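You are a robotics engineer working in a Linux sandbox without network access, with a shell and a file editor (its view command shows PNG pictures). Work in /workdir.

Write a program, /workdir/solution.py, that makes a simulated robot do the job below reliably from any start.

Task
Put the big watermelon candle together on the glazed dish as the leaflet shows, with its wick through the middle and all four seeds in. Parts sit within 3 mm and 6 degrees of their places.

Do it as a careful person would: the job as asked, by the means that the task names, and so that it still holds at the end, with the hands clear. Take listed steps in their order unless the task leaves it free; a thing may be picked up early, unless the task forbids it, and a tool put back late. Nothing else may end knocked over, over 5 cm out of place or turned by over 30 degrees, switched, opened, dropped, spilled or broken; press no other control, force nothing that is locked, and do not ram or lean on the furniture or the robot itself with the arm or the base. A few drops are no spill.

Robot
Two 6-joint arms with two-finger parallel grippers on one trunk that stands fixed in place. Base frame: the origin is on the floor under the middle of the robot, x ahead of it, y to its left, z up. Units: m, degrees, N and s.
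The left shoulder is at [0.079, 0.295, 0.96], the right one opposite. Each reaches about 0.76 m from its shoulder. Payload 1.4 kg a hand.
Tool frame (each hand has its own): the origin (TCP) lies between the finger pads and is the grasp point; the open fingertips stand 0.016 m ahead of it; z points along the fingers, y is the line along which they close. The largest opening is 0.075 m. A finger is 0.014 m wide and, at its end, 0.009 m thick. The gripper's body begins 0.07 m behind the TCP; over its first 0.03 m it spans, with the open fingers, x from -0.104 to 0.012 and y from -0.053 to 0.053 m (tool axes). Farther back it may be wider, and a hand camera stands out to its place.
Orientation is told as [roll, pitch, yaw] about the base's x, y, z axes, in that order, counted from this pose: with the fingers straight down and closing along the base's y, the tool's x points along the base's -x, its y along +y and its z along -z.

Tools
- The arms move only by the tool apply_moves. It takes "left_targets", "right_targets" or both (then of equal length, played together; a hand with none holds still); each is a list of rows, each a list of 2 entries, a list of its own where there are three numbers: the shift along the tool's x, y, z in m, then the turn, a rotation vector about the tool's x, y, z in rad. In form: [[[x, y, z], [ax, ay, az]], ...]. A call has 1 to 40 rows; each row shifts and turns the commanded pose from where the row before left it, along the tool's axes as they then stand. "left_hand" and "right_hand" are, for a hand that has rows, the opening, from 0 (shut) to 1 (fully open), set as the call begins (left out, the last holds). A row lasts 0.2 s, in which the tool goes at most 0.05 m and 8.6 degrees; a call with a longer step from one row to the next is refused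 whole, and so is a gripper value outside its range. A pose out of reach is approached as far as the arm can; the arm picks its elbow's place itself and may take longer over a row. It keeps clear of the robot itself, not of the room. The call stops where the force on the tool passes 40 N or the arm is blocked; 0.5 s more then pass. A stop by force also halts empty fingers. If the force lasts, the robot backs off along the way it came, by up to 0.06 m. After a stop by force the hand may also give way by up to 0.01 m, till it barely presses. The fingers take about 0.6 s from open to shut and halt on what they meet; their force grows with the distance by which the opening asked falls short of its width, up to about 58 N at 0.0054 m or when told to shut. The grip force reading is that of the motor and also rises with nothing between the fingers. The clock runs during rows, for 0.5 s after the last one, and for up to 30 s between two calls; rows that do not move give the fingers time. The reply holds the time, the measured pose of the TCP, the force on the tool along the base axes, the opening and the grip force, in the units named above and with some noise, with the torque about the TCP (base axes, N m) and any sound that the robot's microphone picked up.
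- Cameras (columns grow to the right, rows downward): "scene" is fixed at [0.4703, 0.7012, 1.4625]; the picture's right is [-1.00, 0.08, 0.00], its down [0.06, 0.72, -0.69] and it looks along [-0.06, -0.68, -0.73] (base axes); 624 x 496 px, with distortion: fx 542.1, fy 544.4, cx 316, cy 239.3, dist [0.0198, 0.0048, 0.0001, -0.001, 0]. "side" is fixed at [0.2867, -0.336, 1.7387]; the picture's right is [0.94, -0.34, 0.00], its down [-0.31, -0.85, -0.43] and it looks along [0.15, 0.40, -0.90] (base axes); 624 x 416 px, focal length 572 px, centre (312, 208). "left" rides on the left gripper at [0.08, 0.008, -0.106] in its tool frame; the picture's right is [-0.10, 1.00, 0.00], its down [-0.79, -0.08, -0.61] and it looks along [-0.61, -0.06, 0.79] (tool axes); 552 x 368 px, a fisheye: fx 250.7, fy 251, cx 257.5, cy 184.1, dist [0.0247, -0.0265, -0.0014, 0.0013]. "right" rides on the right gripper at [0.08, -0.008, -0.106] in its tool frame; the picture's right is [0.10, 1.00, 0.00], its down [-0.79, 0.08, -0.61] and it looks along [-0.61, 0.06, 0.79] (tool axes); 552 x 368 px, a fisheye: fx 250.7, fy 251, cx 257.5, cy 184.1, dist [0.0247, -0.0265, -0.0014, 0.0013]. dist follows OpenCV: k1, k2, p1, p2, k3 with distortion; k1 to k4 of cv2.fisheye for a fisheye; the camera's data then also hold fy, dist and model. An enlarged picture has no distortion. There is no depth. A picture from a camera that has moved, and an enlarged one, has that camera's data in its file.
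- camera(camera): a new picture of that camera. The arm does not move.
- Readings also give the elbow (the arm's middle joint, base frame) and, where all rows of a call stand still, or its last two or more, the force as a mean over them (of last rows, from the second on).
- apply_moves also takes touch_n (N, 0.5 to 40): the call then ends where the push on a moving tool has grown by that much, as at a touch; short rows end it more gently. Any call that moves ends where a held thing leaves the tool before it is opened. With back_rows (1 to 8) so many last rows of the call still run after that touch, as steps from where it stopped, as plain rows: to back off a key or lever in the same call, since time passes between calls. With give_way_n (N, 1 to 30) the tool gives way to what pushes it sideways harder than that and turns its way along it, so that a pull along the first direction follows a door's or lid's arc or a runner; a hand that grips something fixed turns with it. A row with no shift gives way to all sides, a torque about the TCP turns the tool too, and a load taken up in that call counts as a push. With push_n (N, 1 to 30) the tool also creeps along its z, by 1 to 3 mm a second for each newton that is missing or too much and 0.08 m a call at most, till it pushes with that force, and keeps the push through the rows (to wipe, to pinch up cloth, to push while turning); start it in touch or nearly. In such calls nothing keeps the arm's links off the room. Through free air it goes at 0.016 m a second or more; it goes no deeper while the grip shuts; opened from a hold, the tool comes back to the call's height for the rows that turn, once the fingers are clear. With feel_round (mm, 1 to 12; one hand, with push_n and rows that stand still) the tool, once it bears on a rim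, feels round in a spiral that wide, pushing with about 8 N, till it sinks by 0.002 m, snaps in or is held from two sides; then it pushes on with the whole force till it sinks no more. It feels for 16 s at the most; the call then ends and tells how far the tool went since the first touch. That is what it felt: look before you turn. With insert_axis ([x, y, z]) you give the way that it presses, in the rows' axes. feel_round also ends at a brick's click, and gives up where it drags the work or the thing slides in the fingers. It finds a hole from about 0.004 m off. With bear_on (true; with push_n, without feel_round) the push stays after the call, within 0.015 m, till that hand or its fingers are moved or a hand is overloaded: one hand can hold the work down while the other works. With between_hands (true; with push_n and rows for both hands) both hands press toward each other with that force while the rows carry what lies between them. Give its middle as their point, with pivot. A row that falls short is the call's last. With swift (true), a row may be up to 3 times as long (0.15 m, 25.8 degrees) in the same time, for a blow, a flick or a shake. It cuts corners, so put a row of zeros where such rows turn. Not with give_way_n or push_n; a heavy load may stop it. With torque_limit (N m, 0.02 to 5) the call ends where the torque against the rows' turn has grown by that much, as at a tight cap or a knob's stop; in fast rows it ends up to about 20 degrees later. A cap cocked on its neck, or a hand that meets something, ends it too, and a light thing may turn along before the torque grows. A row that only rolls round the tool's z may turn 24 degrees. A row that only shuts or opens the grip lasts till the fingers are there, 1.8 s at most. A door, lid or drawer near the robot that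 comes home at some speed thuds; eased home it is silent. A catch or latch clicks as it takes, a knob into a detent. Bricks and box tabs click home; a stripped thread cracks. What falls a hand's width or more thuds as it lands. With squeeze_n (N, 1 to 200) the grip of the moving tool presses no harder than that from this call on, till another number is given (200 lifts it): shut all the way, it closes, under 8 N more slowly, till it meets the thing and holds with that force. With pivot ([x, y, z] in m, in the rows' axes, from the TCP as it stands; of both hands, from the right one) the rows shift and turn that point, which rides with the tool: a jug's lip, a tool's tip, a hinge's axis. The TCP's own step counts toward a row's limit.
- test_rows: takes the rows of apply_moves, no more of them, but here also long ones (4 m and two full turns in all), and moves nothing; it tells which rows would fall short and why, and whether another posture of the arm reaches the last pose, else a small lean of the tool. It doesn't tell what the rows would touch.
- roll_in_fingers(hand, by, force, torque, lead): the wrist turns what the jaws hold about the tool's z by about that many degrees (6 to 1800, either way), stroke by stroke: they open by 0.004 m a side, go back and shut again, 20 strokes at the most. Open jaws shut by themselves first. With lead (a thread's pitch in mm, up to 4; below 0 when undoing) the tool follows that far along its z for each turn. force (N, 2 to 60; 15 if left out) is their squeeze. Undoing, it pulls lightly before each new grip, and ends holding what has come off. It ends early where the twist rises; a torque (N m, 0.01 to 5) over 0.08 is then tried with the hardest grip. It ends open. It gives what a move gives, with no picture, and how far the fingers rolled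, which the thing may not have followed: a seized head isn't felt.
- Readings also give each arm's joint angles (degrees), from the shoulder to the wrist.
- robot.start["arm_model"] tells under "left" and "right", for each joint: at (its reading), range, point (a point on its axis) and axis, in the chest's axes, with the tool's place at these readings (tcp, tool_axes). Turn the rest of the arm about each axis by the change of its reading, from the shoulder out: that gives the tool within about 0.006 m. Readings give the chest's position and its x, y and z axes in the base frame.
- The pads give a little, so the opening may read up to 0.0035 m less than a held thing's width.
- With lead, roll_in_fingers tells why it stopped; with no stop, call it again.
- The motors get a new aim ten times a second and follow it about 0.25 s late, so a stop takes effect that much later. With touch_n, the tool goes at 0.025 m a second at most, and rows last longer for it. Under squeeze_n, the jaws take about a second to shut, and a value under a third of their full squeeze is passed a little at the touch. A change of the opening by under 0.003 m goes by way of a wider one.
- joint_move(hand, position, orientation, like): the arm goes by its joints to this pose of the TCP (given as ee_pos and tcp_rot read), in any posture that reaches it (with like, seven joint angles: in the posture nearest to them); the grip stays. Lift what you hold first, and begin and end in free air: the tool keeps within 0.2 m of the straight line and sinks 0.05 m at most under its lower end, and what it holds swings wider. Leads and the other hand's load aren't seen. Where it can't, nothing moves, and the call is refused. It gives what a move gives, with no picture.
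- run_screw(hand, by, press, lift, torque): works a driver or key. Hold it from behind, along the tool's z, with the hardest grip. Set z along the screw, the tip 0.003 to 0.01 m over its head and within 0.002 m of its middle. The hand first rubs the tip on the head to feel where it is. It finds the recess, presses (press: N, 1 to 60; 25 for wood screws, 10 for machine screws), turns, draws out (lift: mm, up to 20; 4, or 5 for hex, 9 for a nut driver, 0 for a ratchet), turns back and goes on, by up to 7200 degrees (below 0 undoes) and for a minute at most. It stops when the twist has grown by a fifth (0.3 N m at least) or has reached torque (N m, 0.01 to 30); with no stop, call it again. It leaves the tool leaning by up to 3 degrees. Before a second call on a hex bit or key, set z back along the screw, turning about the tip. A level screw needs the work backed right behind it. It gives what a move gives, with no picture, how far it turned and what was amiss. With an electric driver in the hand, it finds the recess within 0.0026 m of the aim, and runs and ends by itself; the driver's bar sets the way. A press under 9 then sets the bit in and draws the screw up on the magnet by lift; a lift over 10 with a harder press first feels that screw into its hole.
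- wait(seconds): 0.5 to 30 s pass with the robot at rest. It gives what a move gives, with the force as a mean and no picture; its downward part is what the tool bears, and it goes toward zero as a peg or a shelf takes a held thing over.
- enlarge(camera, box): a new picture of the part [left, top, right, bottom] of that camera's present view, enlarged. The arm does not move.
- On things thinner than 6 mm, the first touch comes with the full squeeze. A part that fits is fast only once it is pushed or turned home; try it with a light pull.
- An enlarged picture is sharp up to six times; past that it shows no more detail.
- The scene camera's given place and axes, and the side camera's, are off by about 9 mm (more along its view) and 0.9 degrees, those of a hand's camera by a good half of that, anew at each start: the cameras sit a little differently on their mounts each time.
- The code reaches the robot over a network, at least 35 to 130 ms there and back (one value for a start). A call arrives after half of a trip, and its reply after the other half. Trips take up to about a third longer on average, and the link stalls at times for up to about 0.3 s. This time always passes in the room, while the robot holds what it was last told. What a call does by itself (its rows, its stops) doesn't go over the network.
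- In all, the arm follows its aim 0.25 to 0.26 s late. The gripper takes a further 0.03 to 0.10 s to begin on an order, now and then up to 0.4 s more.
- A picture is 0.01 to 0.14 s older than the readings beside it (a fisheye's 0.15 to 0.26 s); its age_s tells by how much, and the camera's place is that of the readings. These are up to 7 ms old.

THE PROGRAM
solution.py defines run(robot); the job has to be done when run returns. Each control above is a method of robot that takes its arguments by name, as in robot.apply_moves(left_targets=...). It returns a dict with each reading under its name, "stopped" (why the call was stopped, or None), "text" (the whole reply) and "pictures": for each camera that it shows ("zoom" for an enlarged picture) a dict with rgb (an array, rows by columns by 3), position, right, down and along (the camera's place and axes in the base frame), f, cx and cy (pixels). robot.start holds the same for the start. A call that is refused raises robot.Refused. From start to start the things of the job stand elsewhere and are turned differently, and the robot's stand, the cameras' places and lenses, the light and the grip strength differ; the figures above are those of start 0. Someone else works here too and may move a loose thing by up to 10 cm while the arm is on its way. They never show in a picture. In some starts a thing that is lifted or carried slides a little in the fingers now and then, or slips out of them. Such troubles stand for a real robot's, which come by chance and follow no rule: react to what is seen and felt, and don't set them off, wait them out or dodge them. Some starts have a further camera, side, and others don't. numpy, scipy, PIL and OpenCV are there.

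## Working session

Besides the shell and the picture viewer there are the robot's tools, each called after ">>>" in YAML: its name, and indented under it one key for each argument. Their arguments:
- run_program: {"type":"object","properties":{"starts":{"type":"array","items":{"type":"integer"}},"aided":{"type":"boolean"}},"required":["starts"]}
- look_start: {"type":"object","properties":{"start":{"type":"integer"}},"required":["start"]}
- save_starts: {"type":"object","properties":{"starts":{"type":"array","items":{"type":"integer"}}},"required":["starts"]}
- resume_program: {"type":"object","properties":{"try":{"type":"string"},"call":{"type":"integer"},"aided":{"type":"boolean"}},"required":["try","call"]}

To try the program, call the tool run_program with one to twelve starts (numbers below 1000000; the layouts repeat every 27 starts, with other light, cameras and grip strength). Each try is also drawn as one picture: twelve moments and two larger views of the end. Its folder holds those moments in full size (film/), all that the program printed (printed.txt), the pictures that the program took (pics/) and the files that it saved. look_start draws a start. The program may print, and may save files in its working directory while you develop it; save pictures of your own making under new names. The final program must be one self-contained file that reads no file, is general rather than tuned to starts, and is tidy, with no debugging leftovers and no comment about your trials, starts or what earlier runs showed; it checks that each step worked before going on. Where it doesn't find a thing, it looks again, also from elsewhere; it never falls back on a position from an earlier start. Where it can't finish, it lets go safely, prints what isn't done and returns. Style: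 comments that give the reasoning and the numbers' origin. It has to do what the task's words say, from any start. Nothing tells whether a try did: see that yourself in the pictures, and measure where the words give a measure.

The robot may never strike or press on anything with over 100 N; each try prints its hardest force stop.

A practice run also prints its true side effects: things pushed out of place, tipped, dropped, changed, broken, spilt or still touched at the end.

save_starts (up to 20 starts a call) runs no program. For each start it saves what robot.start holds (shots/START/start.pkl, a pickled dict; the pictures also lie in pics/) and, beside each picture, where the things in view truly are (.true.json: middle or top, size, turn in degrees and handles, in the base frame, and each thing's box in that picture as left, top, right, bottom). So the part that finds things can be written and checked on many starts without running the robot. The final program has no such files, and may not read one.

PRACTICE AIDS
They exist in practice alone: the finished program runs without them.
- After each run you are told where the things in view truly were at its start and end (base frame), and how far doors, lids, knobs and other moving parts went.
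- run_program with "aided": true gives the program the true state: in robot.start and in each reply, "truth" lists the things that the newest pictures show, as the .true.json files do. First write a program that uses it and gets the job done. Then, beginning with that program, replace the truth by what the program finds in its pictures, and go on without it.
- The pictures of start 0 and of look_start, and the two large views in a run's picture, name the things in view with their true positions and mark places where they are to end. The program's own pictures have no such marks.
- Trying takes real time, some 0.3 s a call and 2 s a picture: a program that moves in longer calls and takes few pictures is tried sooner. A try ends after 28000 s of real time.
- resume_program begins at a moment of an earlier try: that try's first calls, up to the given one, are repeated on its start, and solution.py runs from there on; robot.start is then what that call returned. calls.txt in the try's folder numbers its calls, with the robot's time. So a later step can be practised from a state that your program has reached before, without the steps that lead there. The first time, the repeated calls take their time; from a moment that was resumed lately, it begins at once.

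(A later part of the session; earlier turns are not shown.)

```bash
cd /workdir/src && cat i_hands.py
```

```text
# ---------------------------------------------------------------------------------------------
# Taking and putting
# ---------------------------------------------------------------------------------------------

PADS = shift(z=12.5 * MM)  # where the pads bear on a part
SQUEEZE = {RIND: 25, PITH: 25, WICK: 10, HEART: 25, SEED: 30}
SLOW_SQUEEZE = 6  # under 8 N, the fingers shut slowly
# How far off its aim a part may land, in mm. The heart's funnel will centre the wick.
LANDING = {RIND: 0.9, PITH: 0.9, WICK: 2.0, HEART: 0.9}


class Hands:
    def __init__(self, room, arms, eyes):
        self.room, self.arms, self.eyes = room, arms, eyes

    def go(self, arm, goal):
        """Takes an arm to a pose in free air; the other arm first gets out of its way."""
        for other in self.arms:
            if other is not arm:
                self.park(other)
        self._travel(arm, goal)

    def park(self, arm):
        if not is_parked(arm):
            self._travel(arm, PARKING[arm.hand])

    def _travel(self, arm, goal):
        for q in Planner(self.room, self.arms, arm.held).route(arm, goal, arm.opening):
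            arm.glide(q)

    def look(self, arm):
        """A wide picture. It renews the calibration here, and shows if anything has been moved."""
        picture = arm.look()
        self.eyes.take_bearings(arm, picture, arm.links)
        self.eyes.follow_dish(picture)
        for part in self.room.parts[1:]:
            if part.base is None and not part.lost and self.eyes.is_gone(part, picture):
                part.lost = True
        return picture

    def views(self, point, distance, count, *tried):
        """Brings a hand's camera to look at the point from one side after another."""
        for arm, tool in Planner(self.room, self.arms).viewpoints(point, distance, count, tried):
            if arm.opening < MAX_OPENING - 5 * MM:
                arm.open_to(MAX_OPENING)
            self.go(arm, tool)
            yield arm

    # Taking

    def _refit(self, part, picture, spread, reach, enough=0.55):
        """Measures again a part that is at rest."""
        fit = self.eyes.fit_again(part, picture, spread, reach)
        if fit.support < enough:
            part.checked = False
            raise Trouble(f"the {part.shape.name} is not where it was seen")
        return fit

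    def _close_in(self, part, hold):
        """Brings the open fingers round a part, aiming by pictures from over it and from there."""
        arm, eyes = hold.arm, self.eyes
        grounded = self.room.over_ground(part.pose @ hold.grip) < 2 * MM

        def aim(entry=0.0):
            tool = part.pose @ shift(z=entry) @ hold.grip
            return raised(tool, grounded * (1 * MM - self.room.over_ground(tool)))

        rise = max(0, part.top + HOVER - lowest_tip(aim(hold.entry)))
        strain = Planner.joint_strain(arm, aim())
        self.go(arm, raised(aim(hold.entry), rise))
        self.look(arm)
        for other in self.room.parts:
            if other.lost:
                raise Trouble(f"the {other.shape.name} is no longer where it was")
        # From so low a hand, the board may hide too much of the part to measure it better.
        in_view = eyes.share_in_view(part, arm.camera) > 0.45 and not part.astray
        if in_view:
            fit = self._refit(part, arm.zoom(part.solid, 8 * MM), eyes.at_rest(part, 4), 5 * MM)
            part.pose = fit.pose
        if (Planner(self.room, self.arms, part).clearance(arm, aim(), hold.opening) < -1.5 * MM
                or Planner.joint_strain(arm, aim()) > strain + 5):
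            part.checked = in_view and fit.support > 0.8  # good enough to choose another hold by
            raise Trouble(f"the hold does not suit the {part.shape.name} as it is now seen")
        arm.settle(raised(aim(hold.entry), rise), TIPS, within(3, 8, 3))
        if hold.entry:
            arm.settle(aim(hold.entry), TIPS, within(3, 3, 3))
        arm.settle(aim(), TIPS, within(2.2, 3 if grounded else 1.5, 2.5))
        if in_view:
            doubt = fit.covariance + np.diag(spread_of(0.6, 0.3, 0.2) ** 2)  # as the hand has moved
            # In the hand's shadow, fewer of its edges show.
            part.pose = self._refit(part, arm.zoom(part.solid, 6 * MM), doubt, 2.5 * MM, 0.4).pose
            arm.settle(aim(), TIPS, within(2.7, 3 if grounded else 1.8, 3))
        if grounded:
            arm.sink_till_borne(0.8 * DEG, 2)

    def take(self, part, hold):
        arm, hold = hold.arm, Planner(self.room, self.arms, part).widened(hold)
        arm.take_aim()
        arm.open_to(hold.opening)
        part.checked = False  # should the grip fail, it is looked at anew
        self._close_in(part, hold)
        if part.astray:  # the fingers may meet it any way round, or not at all
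            hold, part.astray = hold._replace(exact=False, width=SEED.height), False
        least = hold.width  # of which the pads give up to 3.5 mm
        if part.shape is SEED and not hold.exact:
            # It is a wedge: fast fingers would make it shoot out, and slow ones may turn it.
            arm.open_to(0, SLOW_SQUEEZE)
            least = SEED.NARROWEST
        arm.open_to(0, SQUEEZE[part.shape])
        if not max(0.4 * MM, least - 4.5 * MM) < arm.opening < 1.1 * hold.width + 2.5 * MM:
            raise Trouble(f"the fingers shut to {arm.opening / MM:.1f} mm on the {part.shape.name}")
        # The pads centre and square the part; along them it stays as it was seen.
        off = gap(PADS, inverse(arm.tool) @ part.pose @ hold.grip @ PADS) * [1, 0, 1, 0, 1, 0]
        arm.held, arm.in_hand = part, nudged(PADS, off) @ inverse(hold.grip @ PADS)
        arm.empty_below = max(0.3 * MM, 0.4 * arm.opening)
        # Straight up till it is out of whatever it stood in.
        around = [other.top for other in self.room.round_about(part, DISH, RIND, PITH, WICK, HEART)]
        part.base = None
        arm.rise(max(0.02, max(around, default=0) + 0.01 - part.solid[:, 2].min()))
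        if hold.exact:
            picture = arm.zoom(carry(arm.tool @ arm.in_hand, part.shape.solid), 8 * MM)
            self._check_held(arm, picture, jolted=True)

    def _check_held(self, arm, picture, jolted):
        """Measures how the part lies in the fingers, in which it may slide and swing."""
        part = arm.held
        part.pose = arm.tool @ arm.in_hand
        if part.shape is SEED:
            part.pose = shift(*self._seed_slide(part, picture, jolted)) @ part.pose
        else:
            part.pose = self._fit_held(arm, picture)
        arm.in_hand = inverse(arm.tool) @ part.pose

    def _seed_slide(self, seed, picture, jolted):
        """The grip or a touch may shift a seed by a millimetre; else it can only slide down."""
        if jolted and self.eyes.is_askew(seed, picture):
            raise Trouble("the seed has turned in the fingers")
        seen = self.eyes.seed_shift(seed, picture)
        if seen is None:
            return np.zeros(3)
        if length(seen) > (1.5 if jolted else 0.8) * MM and seen[2] < 0:
            return -UP * length(seen) / max(0.4, -unit(seen)[2])
        if length(seen) > 2.5 * MM:
            raise Trouble("the seed sits askew in the fingers")
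        return seen * jolted

    def _fit_held(self, arm, picture):
        part = arm.held
        # It slides along the pads and swings about them, a rim also across them. The wick's
        # little disc tells its distance too poorly to show a slide.
        pads = arm.tool @ PADS
        slide = 0.1 * MM if part.shape is WICK else 1.5 * MM
        spread = covariance_along(pads, [slide, 0.5 * MM, slide, 2.5 * DEG, 3 * DEG, 1.5 * DEG])
        lever = np.eye(6)
        lever[:3, 3:] = np.cross(np.eye(3), part.pose[:3, 3] - pads[:3, 3]).T
        spread = lever @ spread @ lever.T
        fit = self.eyes.fit(part, [picture], spread, 4 * MM)
        if fit.support < 0.7:  # it may have slid much farther than it usually does
            wide = self.eyes.fit(part, [picture], 16 * spread, 10 * MM)
            fit = wide if wide.support > max(0.65, fit.support + 0.05) else fit
        if fit.support < 0.4:
            raise Trouble(f"the {part.shape.name} is not in the fingers as it was")
        return fit.pose

    # Putting

    def _line_up(self, arm, end, height, base, seat, jolted):
        """Holds the part over its seat on the base; gives where one picture shows that to be."""
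        part, foot = arm.held, arm.in_hand[:3, 3]
        arm.settle(raised(end, height) @ inverse(arm.in_hand), foot, within(2.5, 3, 2.5))
        part.pose = arm.tool @ arm.in_hand
        picture = arm.zoom(np.vstack([part.solid, base.solid]), 3 * MM)
        self._check_held(arm, picture, jolted)
        end = self._refit(base, picture, self.eyes.at_rest(base, 3), 4 * MM).pose @ seat
        if part.shape is not SEED:
            arm.settle(raised(end, height) @ inverse(arm.in_hand), foot, within(1.2, 3, 2))
        return end

    @staticmethod
    def _swing_in(arm, end):
        """Sets a seed well into its pocket, to drop the rest; gives how far over the end it is.

        The pocket has less play than the joints scatter. So the seed is first brought, by as
        many steps as it takes, onto the arc along which the shoulder alone will swing it in.
        """
        def height():
            return gap(end, arm.tool @ arm.in_hand)[2]

        # The arc is slanted. It crosses the pocket's axis where the chamfers end, 1.7 mm down,
        # and is begun 4 mm over the heart.
        q = arm.joints(raised(end, 4.8 * MM) @ inverse(arm.in_hand))
        way = jacobian(lambda q: arm.calibration.tool(q) @ arm.in_hand, q)[:3, 1]
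        arm.settle(arm.calibration.tool(q + 5.7 * MM / way[2] * SHOULDER), arm.in_hand[:3, 3],
                   within(0.55, 2.2, 2.5, way), tries=16)
        for _ in range(2):
            if height() > 3.3 * MM:
                arm.sink(max(arm.RUN_UP, (2.0 * MM - height()) / way[2]))
        return height()

    @staticmethod
    def _lower(arm, end, allowed):
        """Lowers the part till it bears; gives how far over the end it then is.

        The forces read are too rough to feel so light a touch. But the joints are soft: when the
        part bears, the hand stays behind its command. The last two millimetres are left to the
        shoulder alone, as other joints would go on after the touch and drag the part.
        """
        def miss(turn=0.0):
            return gap(end, arm.calibration.tool(arm.links + turn * SHOULDER) @ arm.in_hand)[:3]

        def reaches(goal):
            arm.step(goal, arm.in_hand[:3, 3], within(0.5, 1.5, 1.5), free=False)
            return gap(goal, arm.tool)[2] < 6 * MM

        goal = end @ inverse(arm.in_hand)
        for height in np.array([40, 12]) * MM:
            if miss()[2] > height + 8 * MM and not reaches(raised(goal, height)):
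                return miss()[2]
        for tries_left in (3, 2, 1, 0):
            if not reaches(arm.calibration.tool(arm.joints(goal) - 0.3 * DEG * SHOULDER)):
                return miss()[2]
            way = miss(DEG) - miss()
            landing = miss() - way * miss()[2] / way[2]
            if not tries_left or length(landing) < allowed * (1.6 - 0.2 * tries_left):
                break
            reaches(raised(goal, 10 * MM))  # the joints scatter, so another go may land better
        arm.sink_till_borne(1.1 * DEG, 4)
        return miss()[2]

    def put(self, arm, end, rise, base):
        """Puts the part into the candle, coming down by the rise."""
        part, seat = arm.held, inverse(base.pose) @ end
        self.go(arm, raised(end, rise) @ inverse(arm.in_hand))
        slid = 0.0
        for along in (0, 0.7, -0.7):  # a picture leaves a seed's place along the pads so far open
            end = self._line_up(arm, end, rise, base, seat, jolted=along != 0)
            if part.shape is SEED:
                short = self._swing_in(arm, raised(end, slid) @ shift(x=along * MM))
                # If it seems to bear over the heart's top, it has slid down in the fingers.
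                slid = np.clip(slid + short - (HEART.height - SEED.seat), slid, 2 * MM)
            else:
                short = self._lower(arm, end, LANDING[part.shape] * MM)
            # Whatever a part can catch on is 5 mm or more over its seat; the wick may have slid.
            if short < (12 if part.shape is WICK else 3.7) * MM:
                part.base = base
                self.let_go(arm, base.pose @ seat)
                return
            arm.rise(rise - gap(end, arm.tool @ arm.in_hand)[2])
        raise Trouble(f"the {part.shape.name} stops {short / MM:.0f} mm short of its place")

    def centre(self, heart):
        """Shuts the fingers round the dish's axis, which slides the heart there, and lets go.

        The pith and the rind are drawn along as far as they are off by more than their play.
        """
        off = gap(self.room.dish.pose, heart.pose)[:3] * [1, 1, 0]
        centred = shift(*-off) @ heart.pose
        holds = Planner(self.room, self.arms, heart).holds(HEART, centred, True, unit(off))
        if not holds:
            raise Trouble("the fingers have no room round the heart")
        arm, tool = holds[0].arm, centred @ holds[0].grip
        top = max(part.top for part in self.room.parts if part.base)
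        rise = top + HOVER - lowest_tip(tool)
        arm.take_aim()
        arm.open_to(holds[0].opening)
        self.go(arm, raised(tool, rise))
        picture = arm.zoom(np.vstack([heart.solid, self.room.dish.solid]), 3 * MM)
        if not self.eyes.seated_fit(heart, picture):
            raise Trouble("the heart is not where it was seen")
        tool = arm.camera @ inverse(picture.pose) @ tool  # the dish has shown where the hand is
        arm.settle(raised(tool, rise), TIPS, within(3, 8, 3))
        arm.settle(tool, TIPS, within(0.7, 1.5, 2))
        arm.open_to(0, SQUEEZE[HEART] / 2)
        self.room.move(heart, centred)
        self.withdraw(arm, top)

    def put_down(self, arm, end):
        self.go(arm, raised(end, HOVER) @ inverse(arm.in_hand))
        arm.settle(raised(end, HOVER) @ inverse(arm.in_hand), arm.in_hand[:3, 3], within(4, 4, 2.5))
        self._lower(arm, end, 5 * MM)
        self.let_go(arm, end)

    def let_go(self, arm, pose):
        part, arm.held = arm.held, None
        part.pose, part.checked = pose, False
        self.withdraw(arm, part.top)

    def withdraw(self, arm, top):
        """Opens the fingers a little, and rises till they are over the height."""
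        arm.open_to(arm.opening + 2 * LET_GO + 1 * MM)
        for _ in range(3):
            if lowest_tip(arm.tool) < top + HOVER / 2:
                arm.rise(top + HOVER - lowest_tip(arm.tool))
```

```bash
cd /workdir/src && cat f_planner.py
```

```text
# ---------------------------------------------------------------------------------------------
# Choosing holds and ways
# ---------------------------------------------------------------------------------------------

HEADINGS = np.arange(24) * 15 * DEG
PITCH_STEP, STEEPEST = 7.5 * DEG, 56 * DEG
FINGER_ROOM = 8 * MM  # between each open finger and the part
LET_GO = 4 * MM       # how far each finger opens to let go
# Nearer than this to the stand that carries the arms, or to what is on it, rows fall short.
STAND_FRONT, STAND_TOP, TRUNK_FRONT = 0.17, 0.875, 0.12
PROPPED = 65 * DEG    # a part that is tilted less has not fallen all the way onto its side
HOVER = 12 * MM       # how far the fingertips stay over a part while the camera checks it


def standing_at(place, turn, shape):
    """The pose with this attitude in which the shape rests with its middle over the place."""
    pose = turn.copy()
    pose[:3, 3] = place - carry(turn, shape.middle) + turn[:3, 3]
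    return raised(pose, place[2] - carry(pose, shape.solid)[:, 2].min())


def is_parked(arm):
    return length(gap(arm.tool, PARKING[arm.hand])[:3]) < 0.06


# A way to hold a part. The grip is the tool's pose in the part's frame; the style is the same for
# grips that differ only in their heading. Only an exact hold can take a part into the candle.
# A finger goes into a fallen bowl through its mouth: the entry is that way's length.
Hold = collections.namedtuple("Hold", "arm grip width opening style exact cost entry")


class Planner:
    """Weighs moves in the room as it stands, leaving out the part that is to be moved."""

    DETOUR = 5.0  # what putting a part down on the way costs, in the units of strain()

    def __init__(self, room, arms, part=None):
        self.room, self.arms, self.part = room, arms, part
        self.posts = room.posts(but=part)
        self.known = {}

    def clearance(self, arm, tool, opening, load=None):
        """The least distance of the gripper, and the points of its load, from anything."""
        middles, radii = gripper_balls(opening)
        if load is not None:
            middles, radii = np.vstack([middles, load]), np.append(radii, np.zeros(len(load)))
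        points = carry(tool, middles)
        other = carry(PARKING["left" if arm.hand == "right" else "right"], [-0.02, 0, -0.1])
        free = np.minimum(self.room.clearance(points, self.posts), length(points - other) - 0.15)
        q = arm.calibration.joints(tool) if tool[0, 3] < 0.4 else None
        if q is not None:  # the robot keeps clear of itself by the pose that it reads
            x, _, z = carry(tool_at(arm.hand, q), middles).T
            off_robot = np.minimum(beyond(x - STAND_FRONT, z - STAND_TOP), x - TRUNK_FRONT)
            free = np.minimum(free, off_robot)
        return (free - radii).min()

    @staticmethod
    def joint_strain(arm, tool):
        """Grows toward the joints' limits and a straight elbow, where leads find no room."""
        q = arm.calibration.joints(tool)
        if q is None:
            return math.inf
        margins = np.minimum(q - JOINT_LOW, JOINT_HIGH - q) / DEG - [0, 0, 12, 0, 0, 0]
        if margins.min() < 4:
            return math.inf
        return np.sum((np.maximum(0, [12, 12, 29, 12, 12, 12] - margins) / [6, 6, 9, 6, 6, 6]) ** 2)

    def strain(self, arm, tool, opening, rise):
        """The cost of coming down by the rise to this pose; 1 is a small drawback."""
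        lean = math.pi - tilt_of(tool)
        if lean >= 65 * DEG:
            return math.inf
        key = (arm.hand, round(opening, 3), round(rise, 2), (np.round(tool, 4) + 0.0).tobytes())
            cost = self.joint_strain(arm, tool)
            if cost < math.inf:
                cost = max(cost, self.joint_strain(arm, raised(tool, rise + 0.005)))
            if cost < math.inf:
                # The pose itself may be tight by design; a little higher it should not be.
                tight, above = (self.clearance(arm, raised(tool, up), opening)
                                for up in (0, 5 * MM))
                cost += ((max(0, 5 * MM - above) / (2 * MM)) ** 2 + (lean / (28 * DEG)) ** 2
                         if tight > -0.3 * MM else math.inf)
                # What has failed once is better tried in another way.
                cost += sum(3 * math.exp(-np.sum((gap(tool, other) / spread_of(50, 80, 20)) ** 2))
                            for other in arm.mishaps)
            self.known[key] = cost

    # Holds

    @staticmethod
    def grip(heading, pitch, point, tip_height, lean=0.0):
        """The tool's pose in a part's frame with the pads on the line up from the point."""
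        tool = tool_turn(heading, pitch)
        # The fingertips lean toward the part's axis.
        tool = nudged(tool, np.append(np.zeros(3), lean * np.cross(UP, unit(point))))
        # The middle of the pad's area on the part moves to its back edge as the tool leans.
        tool[:3, 3] = point - carry(tool, [3 * MM * math.sin(pitch), 0, 12.5 * MM])
        return raised(tool, tip_height - lowest_tip(tool))

    def _grips(self, shape, pose, only_exact):
        """Grips across the part's axis, each with its width, style and cost (0 if it is exact)."""
        upright, least_lean = is_upright(pose), -1.0
        if upright:
            headings = HEADINGS - (bearing(pose[:, 0]) if shape.is_round else 0)
            depths = {shape.depth: 0.0}  # each with its cost
            if shape is SEED and pose[2, 3] < BOARD_TOP - 4 * MM:
                depths[5 * MM] = 1.0  # beside the board, it stands out over that by only 7 mm
        else:  # the fingers close along the one level line across the axis
            level = np.cross(UP, pose[:3, 2]) @ pose[:3, :3]
            headings = bearing(level) + np.array([-90, 90]) * DEG
            if shape in BIG and tilt_of(pose) < PROPPED:  # or along any, if it is only propped up
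                headings = headings[0] + HEADINGS[::2]
            depths = {depth: 1.0 for depth in np.arange(1, 4) * shape.depth
                      if depth < 0.65 * shape.height}
            if shape is SEED and abs(pose[2, 0]) < 0.55:
                # On its flank, its tip is a millimetre high. The fingertips' lower corners have to
                # be near its middle while the upper ones leave its foot free, which takes a steep
                # lean. Beside the board, the fingers' backs would then lie on the board's edge.
                depths, least_lean = {13 * MM: 4.0} if pose[2, 3] > BOARD_TOP else {}, 42 * DEG
        for heading, (depth, cost) in itertools.product(headings, depths.items()):
            if upright and shape is SEED and abs(math.sin(heading)) > 0.1:
                # Off its flats it can be held lengthwise. The farther the two corners that the
                # pads meet are from lying opposite each other, the likelier it is to shoot out.
                askew = math.asin(abs(math.sin(heading))) / DEG
                cost = np.interp(askew, [15, 30, 45, 60, 75, 90], [1, 10, 12, 8, 3, 1])
            for notch in shape.notches if not (cost and only_exact) else ():
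                turn = tool_turn(heading, notch * PITCH_STEP)
                if least_lean < math.pi - tilt_of(pose @ turn) < STEEPEST:
                    for side, (point, width) in enumerate(shape.grips(turn[:3, 1])):
                        yield (self.grip(heading, notch * PITCH_STEP, point, shape.height - depth,
                                         shape.lean), width, (notch, side), cost)

    def _rough_grips(self, shape, pose):
        """Grips at the middle of a fallen part from any side, only to bring it nearer."""
        solid, middle, askews = carry(pose, shape.solid), carry(pose, shape.middle), HEADINGS
        if shape is PITH:
            solid, askews = carry(pose, PITH.FOOT), (0, math.pi)
            middle = solid.mean(0)
        for askew, notch in itertools.product(askews, range(8)):
            tool = tool_turn(bearing(pose[:, 2]) + askew, notch * PITCH_STEP)
            closing, across = tool[:3, 1], solid @ tool[:3, 1]
            if shape is not WICK and np.ptp(across) < MAX_OPENING - 12 * MM:
                # As the hand leans, the fingertips come to bear with their back corners.
                corner = [TIP_HALF_WIDTH * math.sin(2 * notch * PITCH_STEP), 0, FINGER_TIP]
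                aside = (across.max() + across.min()) / 2 - middle @ closing
                tool[:3, 3] = middle + closing * aside - carry(tool, corner) - 6 * MM * UP
                # A squeeze askew turns the part. A seed is held best by its parallel ends.
                cost = 3 + 12 * abs(math.sin(2 * askew))
                cost += 3 * (shape is SEED) * math.cos(askew) ** 2
                yield inverse(pose) @ tool, np.ptp(across), None, cost

    def holds(self, shape, pose, only_exact=False, along=None):
        """The holds that can be taken of a shape at this pose, the best first.

        If a way is given, those are preferred whose fingers close along it.
        """
        grips = list(self._grips(shape, pose, only_exact))
        if not is_upright(pose):
            grips += self._rough_grips(shape, pose)
        top, holds = carry(pose, shape.solid)[:, 2].max(), []
        for grip, width, style, cost in grips:
            tool, exact = pose @ grip, cost == 0
            if shape is SEED and exact:  # at 5 degrees the camera sees best how it is held
                cost += ((style[0] * PITCH_STEP - 5 * DEG) / (15 * DEG)) ** 2
            if along is not None:
                cost += 20 * (1 - (tool[:3, 1] @ along) ** 2)
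            if not is_upright(pose):
                # Low things are taken with the fingertips on the ground. A lying seed always is,
                # as its tip is only a millimetre high.
                lift = 0.5 * MM - self.room.over_ground(tool)
                if lift > 8 * MM:
                    continue
                if lift > 0 or shape is SEED:
                    tool, cost = raised(tool, lift), cost + abs(lift) / (3 * MM)
            entry = 0.0
            if style and isinstance(shape, Shell) and not is_upright(pose):
                entry = shape.height + 8 * MM - lowest_tip(grip)
            for arm in self.arms:
                # What lies beside the board may leave the fingers less room.
                for room in (FINGER_ROOM, 4.5 * MM)[:1 + int(pose[2, 3] < BOARD_TOP - 2 * MM)]:
                    opening = min(MAX_OPENING, width + 2 * room)
                    strain = max(self.strain(arm, each, opening, top + HOVER - lowest_tip(each))
                                 for each in (tool, shift(*entry * pose[:3, 2]) @ tool))
                    if strain < math.inf:
                        holds.append(Hold(arm, inverse(pose) @ tool, width, opening, style, exact,
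                                          cost + strain + (room < FINGER_ROOM), entry))
        holds.sort(key=lambda hold: hold.cost)
        if shape.is_round and tilt_of(pose) < (PROPPED if shape in BIG else 15 * DEG):
            # Here the headings differ in little but their cost.
            seen = collections.Counter()
            holds = [hold for hold in holds if not seen.update([(hold.arm, hold.style)])
                     and seen[hold.arm, hold.style] <= 2]
        return holds

    def widened(self, hold):
        """The hold with the fingers farther open, if there is room and a touch fells the part."""
        tool = self.part.pose @ hold.grip
        opening = hold.opening + 8 * MM * (self.part.shape in (SEED, WICK))
        narrow, wide = (self.strain(hold.arm, tool, each, HOVER)
                        for each in (hold.opening, opening))
        return hold._replace(opening=opening) if wide < narrow + 0.1 else hold

    # Transfers

    def _best(self, holds, ends, rise, weight=1.0, limit=math.inf):
        """The cheapest (cost, hold, end) of the holds and the (pose, cost) ends."""
        best = (limit, None, None)
        for hold, (end, cost) in itertools.product(holds, ends):
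            cost += hold.cost
            if cost < best[0]:
                opening = hold.width + 2 * LET_GO
                cost += weight * self.strain(hold.arm, end @ hold.grip, opening, rise)
                if cost < best[0]:
                    best = (cost, hold, end)
        return best

    def finish(self, pose, goals, rise):
        """Straight into the candle, where strain counts double as it needs the finest aim."""
        holds = self.holds(self.part.shape, pose, only_exact=True) if is_upright(pose) else []
        return self._best(holds, goals(pose), rise, 2.0)

    def _turned(self, place, attitude):
        return [standing_at(place, spin("z", turn) @ attitude, self.part.shape)
                for turn in HEADINGS]

    @staticmethod
    def _tilted(pose, tilt):
        """The pose's attitude, tipped in its own upright plane till it has the tilt."""
        axis = unit(np.cross(UP, pose[:3, 2]))
        return nudged(pose, np.append(np.zeros(3), axis * (tilt - tilt_of(pose))))

    def _standing(self, pose):
        """The attitude in which the part is stood up from this pose.

        So near the ground as a seed is, the hand has room to turn by only 82 degrees; the seed
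        rights itself from 19.
        """
        return self._tilted(pose, 8 * DEG * (self.part.shape is SEED and not is_upright(pose)))

    def _erect(self, pose, place):
        holds = [hold for hold in self.holds(self.part.shape, pose) if hold.style]
        ends = [(end, 0) for end in self._turned(place, self._standing(pose))]
        return self._best(holds, ends, HOVER)

    def transfer(self, goals, rise):
        """The next move of the part: the hold, the pose to take it to, and if that is a goal.

        goals(pose) lists the (pose, cost) ends in the candle for the part at that pose, which are
        come down to by the rise. A part that no single hold takes there, or only a poor one, or
        whose pose is in doubt, is first put down where it can be seen and taken better.
        """
        shape, pose = self.part.shape, self.part.pose
        cost, hold, end = self.finish(pose, (lambda _: []) if self.part.doubted else goals, rise)
        if cost < self.DETOUR + 3:
            return hold, end, True
        holds, places, ends = self.holds(shape, pose), self.room.free_places(self.part), []
        for place in places:
            # A part that has fallen is not held as well, so it is not carried far.
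            onward, way = None, 15 * length(place - self.part.middle) * (not is_upright(pose))
            for stop in self._turned(place, self._standing(pose)):
                if onward is None or not shape.is_round:
                    onward = self.finish(stop, goals, rise)[0]
                # Where the candle is not reached from there either, a further stop will follow.
                further = 30 + 20 * length(place - self.room.board)
                ends.append((stop, self.DETOUR + way + min(onward, further)))
        detour = self._best([each for each in holds if each.style], ends, HOVER, limit=cost)
        if detour[1] is None and hold is None and not is_upright(pose):
            # It can't be stood up from where it is: lay it down where and how it can be.
            lying = self._tilted(pose, shape.lying_tilt(pose))
            ends = [(stop, self._erect(stop, place)[0] + 15 * length(place - self.part.middle))
                    for place in places[::2] for stop in self._turned(place, lying)[::2]]
            if shape in BIG and tilt_of(pose) > 150 * DEG:  # upside down, it tips to any side
                ends = [(end @ spin("z", roll), cost) for end, cost in ends
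                        for roll in HEADINGS[::3]]
            detour = self._best([each for each in holds if not each.entry], ends, HOVER)
        if detour[1] is not None:
            return detour[1], detour[2], False
        if hold is None:
            self.part.checked = False  # perhaps it lies otherwise than it seemed to
            raise Trouble(f"there is no way to take the {shape.name}")
        return hold, end, True

    def aside(self, arm):
        """Where the part in the arm's fingers is best put down, as it is or standing."""
        shape, pose = self.part.shape, arm.tool @ arm.in_hand
        hold = Hold(arm, inverse(arm.in_hand), arm.opening, arm.opening, None, False, 0, 0)
        attitudes = [(self._standing(pose), 0), (self._tilted(pose, shape.lying_tilt(pose)), 20)]
        ends = [(end, cost) for place in self.room.free_places(self.part)
                for attitude, cost in attitudes for end in self._turned(place, attitude)]
        end = self._best([hold], ends, HOVER)[2]
        if end is None:
            raise Trouble(f"there is no place to put the {shape.name} down")
        return end

    # Ways

    def viewpoints(self, point, distance, count, tried):
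        """Arms and poses that look at a point from different sides, the easiest first.

        With the point on the tool's axis, the camera sees it clear of the fingers. Places near
        to the cameras' poses that were tried already count as harder.
        """
        options = []
        leans = [(0, 0), (15, 0)] + list(itertools.product((30, 45, 60), (0, 90, -90)))
        for arm, heading, (pitch, roll) in itertools.product(self.arms, HEADINGS[::2], leans):
            tool = (shift(*point) @ tool_turn(heading, pitch * DEG) @ spin("z", roll * DEG)
                    @ shift(z=-distance))
            # A steep view sees behind things; a hand that has to lean gets it by rolling over.
            eye = (tool @ arm.calibration.mount)[:3, 3]
            slant = math.acos(unit(eye - point)[2])
            cost = (self.strain(arm, tool, MAX_OPENING, 0) + (slant / (30 * DEG)) ** 2
                    + 4 * length(gap(arm.tool, tool) * [1, 1, 1, 0.1, 0.1, 0.1]) + is_parked(arm)
                    + 4 * any(length(eye - camera[:3, 3]) < 0.08 for camera in tried))
            if cost < math.inf and self.clearance(arm, tool, MAX_OPENING) > 0.015:
                options.append((cost, arm, tool, eye))
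        eyes = []
        for _, arm, tool, eye in sorted(options, key=lambda option: option[0]):
            if len(eyes) < count and all(length(eye - other) > 0.08 for other in eyes):
                eyes.append(eye)
                yield arm, tool

    @staticmethod
    def _via(arm, tool, height, pull):
        """Joints for about this pose at a height, drawn toward the shoulder as far as is needed."""
        inward = unit((arm_root(arm.hand) - tool[:3, 3]) * [1, 1, 0])
        tool = raised(tool, max(0, height - tool[2, 3]))
        for more in np.arange(0, 0.2, 0.005):
            q = arm.calibration.joints(shift(*inward * (pull + more)) @ tool)
            if q is not None and q[2] > ELBOW_KINK + 25 * DEG:  # a straighter arm follows poorly
                return np.clip(q, JOINT_LOW + 4 * DEG, JOINT_HIGH - 4 * DEG)
        return None

    def route(self, arm, goal, opening):
        """Joint angles to pass on the lowest way to the goal that keeps 2 cm from everything.

        Low, because a part that slips out of the fingers should not fall far.
        """
        load = None
        if arm.held:
            solid = arm.held.shape.solid
            load = carry(arm.in_hand, solid[::6 if len(solid) > 50 else 1])

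        def room_along(start, end):
            shares = np.linspace(0, 1, 2 + int(np.abs(end - start).max() / (2 * DEG)))
            return min(self.clearance(arm, arm.calibration.tool(start + share * (end - start)),
                                      opening, load) for share in shares)

        def exits(q, other, height):
            """Where to rise to from an end of the way, coming hardly nearer to anything."""
            least = min(room_along(q, q), 0.01) - 4 * MM
            tool = arm.calibration.tool(q)
            vias = [self._via(arm, tool, height, pull) for pull in (0, 0.04, -0.04, 0.09)]
            vias.append(self._via(arm, shift(y=0.04) @ tool, height, 0))  # away from the wall
            if arm.held and arm.held.shape in BIG:  # along the table rather than toward its edge
                onward = gap(tool, arm.calibration.tool(other))[:2]
                onward *= min(1.0, 0.09 / (length(onward) + 1 * MM))
                vias.insert(1, self._via(arm, shift(*onward) @ tool, height, 0))
            return [via for via in vias if via is not None and room_along(via, via) > 0.02
                    and room_along(q, via) > least]

        start, end = arm.links, arm.joints(goal)
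        if room_along(start, end) > (3 * MM if np.abs(end - start).max() < 3 * DEG else 0.025):
            return [end]
        for height in np.arange(min(arm.tool[2, 3], goal[2, 3]) + 0.015, 1.06, 0.015):
            for vias in itertools.product(exits(start, end, height)[:2],
                                          exits(end, start, height)[:2]):
                if room_along(*vias) > 0.02:
                    return [q for q, near in zip(vias, (start, end))
                            if np.abs(q - near).max() > 0.5 * DEG] + [end]
        arm.mishaps.append(goal)
        raise Trouble(f"there is no free way for the {arm.hand} arm")
```

```bash
cd /workdir && cat dev/lib.py dev/hooks.py dev/run_dev.py dev/x_drop.py dev/build.sh dev/plan6.py dev/m.py; cat dev/cl.sh
```

```text
import glob,pickle,sys
for f in sorted(glob.glob('/workdir/src/[a-y]_*.py')): exec(compile(open(f).read(),f,'exec'))
from plot import grid,panel
from truth import truth
np.set_printoptions(precision=2,suppress=True,linewidth=200)
U6=np.array([MM]*3+[DEG]*3)
def show(pic,items=(),k=1.0,text='',gain=110,mask=True):
    im=np.clip(pic.colours[...,::-1]*gain,0,255).astype(np.uint8).copy()
    if mask: im[(cv2.dilate(pic.hidden,np.ones((3,3)))>0)&(pic.hidden==0)]=(0,255,255)
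    im=cv2.resize(im,None,fx=k,fy=k,interpolation=cv2.INTER_CUBIC if k>1 else cv2.INTER_AREA)
    for edges,pose in items:
        for e in edges(carry(inverse(pose),pic.eye)):
            uv=pic.pixels(carry(pose,e.points))
            if len(uv):
                for u in uv[pic.sees(uv)]*k: im[max(0,int(u[1]-.5)):int(u[1]+1.5),max(0,int(u[0]-.5)):int(u[0]+1.5)]=(255,0,255)
    cv2.putText(im,text,(4,14),0,.45,(255,255,255),1); return im
def unpack(d):
    p=Picture.__new__(Picture); p.__dict__.update(d); p.colours=cv2.imdecode(d['colours'],-1).astype(np.float32)/100; p.hidden=cv2.imdecode(d['hidden'],-1); g=p.colours[...,1]; p.burnt=cv2.imdecode(d['burnt'],-1) if 'burnt' in d else (g>.96*g.max()).astype(np.uint8); return p
def pack(p): return dict(p.__dict__, colours=cv2.imencode(".png", np.clip(p.colours * 100 + .5, 0, 255).astype(np.uint8))[1], hidden=cv2.imencode(".png", p.hidden)[1], burnt=cv2.imencode(".png", p.burnt)[1])
SH={'rind':RIND,'pith':PITH,'heart':HEART,'wick':WICK,'seed':SEED,'dish':DISH}
def load_survey(f):
    S=pickle.load(open(f,'rb')); T=list({(t['name'],tuple(t['centre'])):t for t in S['truth']}.values())
    d=S['board']+DISH_ON_BOARD-[t['centre'] for t in T if 'dish' in t['name']][0]; d[2]=0
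    return [unpack(p) for p in S['pics']],Room(S['board']),T,d
def load_fit(f):
    F=pickle.load(open(f,'rb')); F['pics']=[unpack(p) for p in F['pics']]; return F
def load_ck(f):
    class U(pickle.Unpickler):
        def persistent_load(s,k): return None if k=='robot' else globals()[k]
    return U(open(f,'rb')).load()
def agree(pic,edges,pose,k=1.5,text='',gain=130):
    """green: agreeing, red: not, with the found place in blue"""
    im=show(pic,(),k,text,gain); scale=pic.scale_at(pose[:3,3]); px=max(2.5,.55*MM*scale)
    for e in edges(carry(inverse(pose),pic.eye)):
        if not len(e.points): continue
        pts,n,pl,fd=find_edges(pic,pose,e,px); uv=pic.pixels(carry(pose,pts))
        for u,nn,p,f in zip(uv,n,pl,fd):
            ok=f and abs((p-u)@nn)<.48*px
            cv2.circle(im,tuple((u*k).astype(int).tolist()),1,(0,255,0) if ok else (0,0,255),-1)
            if f and not ok: cv2.circle(im,tuple((p*k).astype(int).tolist()),1,(255,0,0),-1)
    return im

def wrapped(angle, period=2 * math.pi): return (angle + period / 2) % period - period / 2

# ---- development hooks ----
import pickle, time, sys, traceback
np.set_printoptions(precision=1, suppress=True, linewidth=200)
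FITS = []; CALLS = [0]; TRUTH = {}
class Spy:
    def __init__(s, r): SPY.append(s); s.r = r; s.start = r.start; s.Refused = r.Refused; s.log = open("calls.log", "w")
    def __getattr__(s, name):
        def f(**kw):
            CALLS[0] += 1; out = getattr(s.r, name)(**kw)
            if out.get("truth") and out.get("pictures"): TRUTH["now"] = out["truth"]; TRUTH.setdefault("all", []).extend(out["truth"])
            h = "left" if "left_targets" in kw else "right"
            s.log.write(f"{CALLS[0]} {name} {sys._getframe(1).f_code.co_name}<{'<'.join(x.name for x in traceback.extract_stack()[-3:-8:-1])} " + (f"{h} n={len(kw[h + '_targets'])} t={out['time']} p={out[h + '_ee_pos']} F={out[h + '_force']} w={out[h + '_gripper_width']} g={out[h + '_grip_force']} {out['stopped'] or ''} {out.get('sound') or out.get('sounds') or ''}" if name == "apply_moves" else "") + "\n"); s.log.flush()
            return out
        return f
def overlay(pic, items, text):
    im = np.clip(pic.colours[..., ::-1] * 125, 0, 255).astype(np.uint8).copy()
    im[(cv2.dilate(pic.hidden, np.ones((3, 3))) > 0) & (pic.hidden == 0)] = (0, 200, 200)
    for edges, pose, col in items:
        for e in edges(carry(inverse(pose), pic.eye)):
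            if len(e.points):
                uv = pic.pixels(carry(pose, e.points))
                for u in uv[pic.sees(uv)]: im[max(0, int(u[1] - .5)):int(u[1] + 1.5), max(0, int(u[0] - .5)):int(u[0] + 1.5)] = col
    cv2.putText(im, text, (4, 16), 0, .5, (0, 0, 0), 3); cv2.putText(im, text, (4, 16), 0, .5, (255, 255, 255), 1); return im
_fit_init = Fit.__init__
FL = open("fits.log", "w")
def _spy_fit(self, pictures, edges, guess, spread, reach):
    _fit_init(self, pictures, edges, guess, spread, reach)
    st = [x.name for x in traceback.extract_stack()[-2:-8:-1] if x.name != "fit_again"]; fr = sys._getframe(1).f_locals; name = fr["shape"].name if "shape" in fr else ""
    FITS.append(1); tag = f"{CALLS[0]:04d}_{len(FITS):04d}_{name}_{st[1]}"
    FL.write(f"{tag} {st[2]} sup {self.support:.2f} n {self.seen} moved {gap(guess, self.pose) / spread_of(1, 1, 1)} at {self.pose[:3, 3] / MM}\n"); FL.flush()
    if name and not QUIET[0] and st[1] != "_best_guess":
        cv2.imwrite(f"fit_{tag}.jpg", overlay(pictures[-1], [(edges, guess, (255, 200, 0)), (edges, self.pose, (255, 0, 255))], f"{tag} {self.support:.2f}"))
        pickle.dump(dict(pics=[pack(p) for p in pictures], guess=guess, spread=spread, reach=reach, pose=self.pose, name=name, truth=TRUTH.get("now")), open(f"fit_{tag}.pkl", "wb"))
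QUIET = [False]
def pack(p): return dict(p.__dict__, colours=cv2.imencode(".png", np.clip(p.colours * 100 + .5, 0, 255).astype(np.uint8))[1], hidden=cv2.imencode(".png", p.hidden)[1], burnt=cv2.imencode(".png", p.burnt)[1])
Fit.__init__ = _spy_fit
_recognise = Eyes.recognise
def _spy_recognise(self, part, picture, *a):
    guess = part.pose; ok = _recognise(self, part, picture, *a); tag = f"{CALLS[0]:04d}_{len(FITS):04d}_{part.shape.name}_recognise"
    cv2.imwrite(f"fit_{tag}.jpg", overlay(picture, [(part.shape.edges, guess, (255, 200, 0)), (part.shape.edges, part.pose, (255, 0, 255))], f"{tag} {ok:.2f} {tilt_of(part.pose) / DEG:.0f}"))
    pickle.dump(dict(pics=[pack(picture)], guess=guess, pose=part.pose, name=part.shape.name, truth=TRUTH.get("now"), ok=ok), open(f"fit_{tag}.pkl", "wb")); return ok
Eyes.recognise = _spy_recognise
_seed_shift = Eyes.seed_shift
def _spy_shift(seed, picture):
    d = _seed_shift(seed, picture); tag = f"{CALLS[0]:04d}_{len(FITS):04d}_seed_shift"; pose = seed.pose if d is None else shift(*d) @ seed.pose
    text = "none" if d is None else f"{-np.sign(d[2]) * length(d) / MM:.1f}"; FL.write(f"{tag} {text}\n")
    cv2.imwrite(f"fit_{tag}.jpg", overlay(picture, [(SEED.edges, seed.pose, (255, 200, 0)), (SEED.edges, pose, (255, 0, 255))], f"{tag} {text}"))
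    pickle.dump(dict(pics=[pack(picture)], guess=seed.pose, pose=pose, name="seed", truth=TRUTH.get("now")), open(f"fit_{tag}.pkl", "wb")); return d
Eyes.seed_shift = staticmethod(_spy_shift)
_land = Arm._land
LANDS = []
def _spy_land(self, commands, start, end, learning):
    q0, leads = self.q, self.leads.copy(); _land(self, commands, start, end, learning)
    LANDS.append(dict(call=CALLS[0], hand=self.hand, q0=q0, start=start, end=end, q=self.q, leads=leads, learning=max(learning), held=self.held and self.held.shape.name))
    SPY[0].log.write("     turn " + " ".join(f"{a / DEG:5.1f}" for a in end - start) + " miss " + " ".join(f"{a / DEG:5.2f}" for a in self.q - end) + f" mm {gap(tool_at(self.hand, end), tool_at(self.hand, self.q))[:3] / MM}\n")
Arm._land = _spy_land
SPY = []
def guarded(f):
    def run(robot):
        try: f(robot)
        except Exception as e:
            print("EXC", repr(e), "at call", CALLS[0], "<".join(f"{x.name}:{x.lineno}" for x in traceback.extract_tb(e.__traceback__)[::-1][:6]))
        pickle.dump(LANDS, open("lands.pkl", "wb"))
    return run
import io
class _P(pickle.Pickler):
    def persistent_id(s, o):
        if isinstance(o, Spy): return "robot"
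        if isinstance(o, (Shape, type)):
            for k, v in globals().items():
                if v is o and k[0] != "_" and (isinstance(o, Shape) or o.__module__ == Shape.__module__): return k
class _U(pickle.Unpickler):
    def persistent_load(s, k): return SPY[0] if k == "robot" else globals()[k]
def checkpoint(job, tag=""):
    with open(f"ck_{CALLS[0]:04d}{tag}.pkl", "wb") as f: _P(f).dump((job, CALLS[0], TRUTH.get("now")))
def restore(path):
    job, CALLS[0], TRUTH["now"] = _U(open(path, "rb")).load(); return job
Part.doubted = Part.astray = False

def wrapped(angle, period=2 * math.pi): return (angle + period / 2) % period - period / 2
RESUME = None
_move_one = Job.move_one
def _spy_move(self, shape, base):
    SPY[0].log.write(f"== move {shape.name}\n"); return _move_one(self, shape, base)
Job.move_one = _spy_move
_advance = Job.advance
def _spy_advance(self): checkpoint(self); return _advance(self)
Job.advance = _spy_advance
_survey = Job.survey
def _spy_survey(self):
    pictures = _survey(self)
    if not os.path.exists("survey.pkl"): pickle.dump(dict(pics=[pack(p) for p in pictures], board=self.room.board, truth=TRUTH.get("all")), open("survey.pkl", "wb"))
    return pictures
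Job.survey = _spy_survey
_print = print
def print(*a):
    text = " ".join(map(str, a)); SPY[0].log.write("== " + text + "\n"); SPY[0].log.flush()
    if not text.startswith(" "): _print(CALLS[0], *a)
_drop = Arm.drop
def _spy_drop(self):
    part = _drop(self); print("DROP", part.shape.name, "from dish", (part.pose[:3, 3] - JOB[0].room.dish.pose[:3, 3]) / MM, "in", "<".join(x.name for x in traceback.extract_stack()[-5:-10:-1])); return part
Arm.drop = _spy_drop
JOB = []
_seated = Eyes.seated_fit
def _spy_seated(self, part, picture):
    fit = _seated(self, part, picture); print(" ", part.shape.name, fit and (f"{fit.support:.2f}", gap(JOB[0].seat_of(part), fit.pose) / spread_of(1, 1, 1))); return fit
Eyes.seated_fit = _spy_seated
_stuck = Eyes.is_stuck
def _spy_stuck(self, *a):
    fit = _stuck(self, *a)
    if fit: print("STUCK")
    return fit
Eyes.is_stuck = _spy_stuck
def _spied(f):
    def g(arm, end, *a):
        short = f(arm, end, *a); print("  short", round(short / MM, 1), gap(end, arm.tool @ arm.in_hand) / spread_of(1, 1, 1)); return short
    return staticmethod(g)
Hands._swing_in, Hands._lower = _spied(Hands._swing_in), _spied(Hands._lower)
def verdict(robot):
    T = robot.camera(camera="scene").get("truth") or []
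    dish = [t for t in T if "dish" in t["name"]]
    if not dish: return
    c = np.array(dish[0]["centre"]); out = []; heart = [t for t in T if "heart" in t["name"]]
    for t in T:
        n = [k for k in ("rind", "pith", "wick", "heart", "seed") if k in t["name"]]
        if not n: continue
        z = dict(rind=.771, pith=.780, wick=.796, heart=.789, seed=.817)[n[0]]; d = (np.array(t["centre"]) - c)[:2]; yaw = ""
        if n[0] == "seed" and heart:
            k = round((bearing(d) / DEG - heart[0]["yaw"] - 45) / 90) * 90 + heart[0]["yaw"] + 45
            d = d - .01835 * np.array([math.cos(k * DEG), math.sin(k * DEG)]); yaw = f" y{wrapped(t['yaw'] - k, 360):.0f}"
        out.append(f"{n[0]} {length(d) / MM:.1f} z{(t['centre'][2] - z) / MM:.0f} t{t['tilt']}{yaw}")
    print("TRUE", " | ".join(out))
import os
@guarded
def run(robot):
    robot = Spy(robot)
    if RESUME: job = restore(RESUME); JOB.append(job)
    else: job = Job(robot); JOB.append(job)
    try: job.build()
    except Trouble as trouble: print("GIVE UP", trouble)
    job.leave(); print("left:", [shape.name for shape in job.to_do()]); verdict(robot)
_freely = Eyes.recognise_freely
def _spy_freely(self, part, pictures):
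    guess = part.pose; QUIET[0] = True; t = time.process_time(); ok = _freely(self, part, pictures); QUIET[0] = False
    tag = f"{CALLS[0]:04d}_{part.shape.name}_free"; print("  free", round(ok, 2), f"t{tilt_of(part.pose) / DEG:.0f}", round(time.process_time() - t, 1), "s")
    cv2.imwrite(f"fit_{tag}.jpg", np.hstack([overlay(p, [(part.shape.edges, part.pose, (255, 0, 255))], f"{tag} {ok:.2f}") for p in pictures]))
    with open(f"free_{CALLS[0]:04d}.pkl", "wb") as f: _P(f).dump((self, part, guess, [pack(p) for p in pictures], TRUTH.get("now")))
    return ok
Eyes.recognise_freely = _spy_freely

# ---- deliberate drops ----
DROPS = dict(rind=0, pith=1, heart=1); FAR = (0.0, 0.095); STOP_AFTER = "heart"
FLOOR = [False]; RNG = [None]; ARMED = [None]
class Done(Exception): pass
def true_of(name):
    T = SPY[0].r.camera(camera="scene").get("truth") or []; CALLS[0] += 1
    FLOOR[0] = any(t["centre"][2] < 0.5 for t in T if name in t["name"] and "wax" in t["name"])
    d = [np.array(t["centre"]) for t in T if "dish" in t["name"]]
    return " | ".join(f"{t['name'][-10:]} {(np.array(t['centre']) - (d[0] * [1, 1, 0] + [0, 0, BOARD_TOP] if d else 0)) / MM} t{t['tilt']}" for t in T if name in t["name"] or "wick" in t["name"] and name == "heart")
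_put = Hands.put
def _spy_put(self, arm, *a):
    if RNG[0] is None: RNG[0] = np.random.default_rng(int(abs(SPY[0].start["left_ee_pos"][0] * 1e4 + SPY[0].start["right_ee_pos"][1] * 7e4)))
    name = arm.held.shape.name
    if DROPS.get(name, 0) > 0: DROPS[name] -= 1; ARMED[0] = RNG[0].uniform(*FAR)
    try: _put(self, arm, *a)
    finally: ARMED[0] = None
Hands.put = _spy_put
_command = Arm._command
def _spy_command(self, commands):
    if ARMED[0] is not None and self.held:
        far = [length((carry(self.calibration.tool(q) @ self.in_hand, self.held.shape.middle) - JOB[0].room.dish.middle)[:2]) for q in commands]
        near = [i for i, d in enumerate(far) if d < ARMED[0] + 0.008]
        if near:
            ARMED[0] = None; _command(self, commands[:near[0] + 1]); name = self.held.shape.name
            self.drop(); still = [[0.0] * 3, [0.0] * 3]
            self._call([still] * 8, **{self.hand + "_hand": min(1, (self.opening + 0.005) / MAX_OPENING)})
            where = true_of(name); print("LANDED", where)
            if FLOOR[0]: raise Done("floor")
            raise Trouble("let slip")
    _command(self, commands)
Arm._command = _spy_command
_search = Job.search
def _spy_search(self, shape, lost=None):
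    _search(self, shape, lost)
    for p in self.parts_of(shape):
        if shape in BIG: print("found", shape.name, (p.middle - self.room.dish.pose[:3, 3]) / MM, f"t{tilt_of(p.pose) / DEG:.0f} b{bearing(p.pose[:, 2]) / DEG:.0f}")
    if not self.parts_of(shape): print("vain", true_of(shape.name)); raise Done("not found")
Job.search = _spy_search
_advance2 = Job.advance
REPEAT = collections.Counter()
def _spy_advance2(self):
    if any(p.shape.name == STOP_AFTER and p.checked for p in self.placed()) and all(p.checked for p in self.placed()): verdict(SPY[0]); raise Done("ok")
    try: return _advance2(self)
    except Trouble as t:
        REPEAT[str(t)] += str(t) != "let slip"
        if REPEAT[str(t)] > 3: print(t); verdict(SPY[0]); raise Done("stuck")
        raise
Job.advance = _spy_advance2
_candidates = candidates
def candidates(room, pictures, shape):
    out = _candidates(room, pictures, shape)
    if any(p.lost for p in room.parts):
        print("  leads", shape.name, [np.round((p[:3, 3] - room.dish.pose[:3, 3]) / MM).tolist() for p in out])
        with open(f"cand_{CALLS[0]:04d}.pkl", "wb") as f: _P(f).dump((room, [pack(p) for p in pictures], shape, TRUTH.get("now")))
    return out
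#!/bin/sh
# build.sh [run_dev.py [extra.py]]: solution.py from the modules, with the hooks if a run file is given
cd /workdir
if [ -n "$1" ]; then cat src/[a-y]_*.py dev/hooks.py dev/$1 ${2:+dev/$2} > solution.py; else cat src/*.py > solution.py; fi
python3 -m py_compile solution.py && wc -l solution.py
from lib import *
import time
for run,ck,shape in [('044_start612',117,PITH),('044_start622',None,PITH),('044_start613',None,PITH),('044_start618',265,HEART),('044_start615',239,HEART)]:
    fs=sorted(glob.glob(f'../runs/{run}/ck_*'))
    for f in fs:
        job=load_ck(f)[0]
        if job.leads and job.to_do()[0] is shape: break
    part=job.parts_of(shape)[0]; base=job.parts_of(BASES[shape])[0]
    way=[base]+(job.parts_of(WICK) if shape is HEART else []); rise=max(p.top for p in way)-base.pose[2,3]-shape.seat+.01
    hold,end,final=Planner(job.room,job.arms,part).transfer(job.goals(shape,base),rise); arm=hold.arm
    arm.q=arm.links=arm.joints(raised(part.pose@hold.grip,.02)); arm.held=part; arm.in_hand=inverse(hold.grip)
    t=time.time(); qs=[arm.q]+Planner(job.room,job.arms,part).route(arm,raised(end,rise)@hold.grip,hold.width); pts=[]
    for a,b in zip(qs,qs[1:]): pts+=[np.round(((arm.calibration.tool(a+s*(b-a))@arm.in_hand)[:3,3]-job.room.dish.pose[:3,3])/MM).astype(int).tolist() for s in (0,.5)]
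    print(run,shape.name,pts,'%.1fs'%(time.time()-t))
import sys,glob,cv2
from plot import grid
cols=int(sys.argv[1]); k=float(sys.argv[2]); fs=[f for a in sys.argv[3:] for f in sorted(glob.glob(a))]
grid([cv2.resize(cv2.imread(f),None,fx=k,fy=k,interpolation=cv2.INTER_AREA) for f in fs],cols,'/tmp/m.png')
# cl.sh from to : short call log
awk -v a=$1 -v b=$2 '/^[0-9]/{n=$1} n>=a && n<=b' calls.log | sed -E 's/apply_moves _call<(_command<_land<_spy_land<)?//; s/<(mount|run|<module>)[^ ]*//; s/ t=[0-9.]+//; s/, /,/g; s/ +/ /g' | cut -c1-${3:-130}
```

```bash
cd /workdir/runs/048_start712 && grep -n -i "left the tool\|leaves\|slip" calls.txt | head; sed -n '1,3p' calls.txt | cut -c1-200; ls pics | grep png | wc -l; grep -n "" calls.txt | sed -n '225,300p' | cut -c1-130
```

```text
1 0.8 s joint_move
2 2.0 s apply_moves
3 5.5 s apply_moves
238
225:225 614.0 s apply_moves
226:226 614.1 s camera
227:227 614.6 s enlarge
228:228 618.8 s apply_moves
229:229 621.8 s apply_moves
230:230 621.9 s enlarge
231:231 624.2 s apply_moves
232:232 627.6 s apply_moves
233:233 627.7 s enlarge
234:234 630.0 s apply_moves
235:235 637.0 s apply_moves
236:236 639.7 s apply_moves
237:237 639.8 s enlarge
238:238 642.7 s apply_moves
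239:239 645.9 s apply_moves
240:240 649.6 s apply_moves
241:241 652.6 s apply_moves
242:242 655.6 s apply_moves
243:243 658.6 s apply_moves
244:244 661.6 s apply_moves
245:245 664.0 s apply_moves
246:246 666.2 s apply_moves
247:247 667.6 s apply_moves
248:248 670.9 s apply_moves
249:249 671.0 s enlarge
250:250 683.5 s joint_move
251:251 684.9 s apply_moves
252:252 687.6 s apply_moves
253:253 693.4 s apply_moves
254:254 695.4 s apply_moves
255:255 695.5 s camera
256:256 696.1 s enlarge
257:257 699.3 s apply_moves
258:258 703.7 s apply_moves
259:259 707.6 s apply_moves
260:260 710.6 s apply_moves
261:261 710.7 s enlarge
262:262 713.0 s apply_moves
263:263 716.2 s apply_moves
264:264 716.3 s enlarge
265:265 718.7 s apply_moves
266:266 724.1 s apply_moves
267:267 726.7 s apply_moves
268:268 726.8 s enlarge
269:269 730.4 s apply_moves
270:270 733.4 s apply_moves
271:271 736.5 s apply_moves
272:272 739.1 s apply_moves
273:273 740.5 s apply_moves
274:274 743.5 s apply_moves
275:275 743.6 s enlarge
276:276 759.0 s joint_move
277:277 760.4 s apply_moves
278:278 763.1 s apply_moves
279:279 765.7 s apply_moves
280:280 767.8 s apply_moves
281:281 767.9 s camera
282:282 768.5 s enlarge
283:283 773.2 s apply_moves
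284:284 776.9 s apply_moves
285:285 779.9 s apply_moves
286:286 780.0 s enlarge
287:287 782.5 s apply_moves
288:288 783.7 s apply_moves
289:289 786.9 s apply_moves
290:290 792.0 s apply_moves
291:291 798.3 s apply_moves
292:292 801.1 s apply_moves
293:293 804.0 s apply_moves
294:294 806.6 s apply_moves
295:295 808.0 s apply_moves
296:296 811.5 s apply_moves
297:297 813.6 s apply_moves
298:298 815.8 s apply_moves
299:299 819.4 s apply_moves
300:300 819.5 s camera
```

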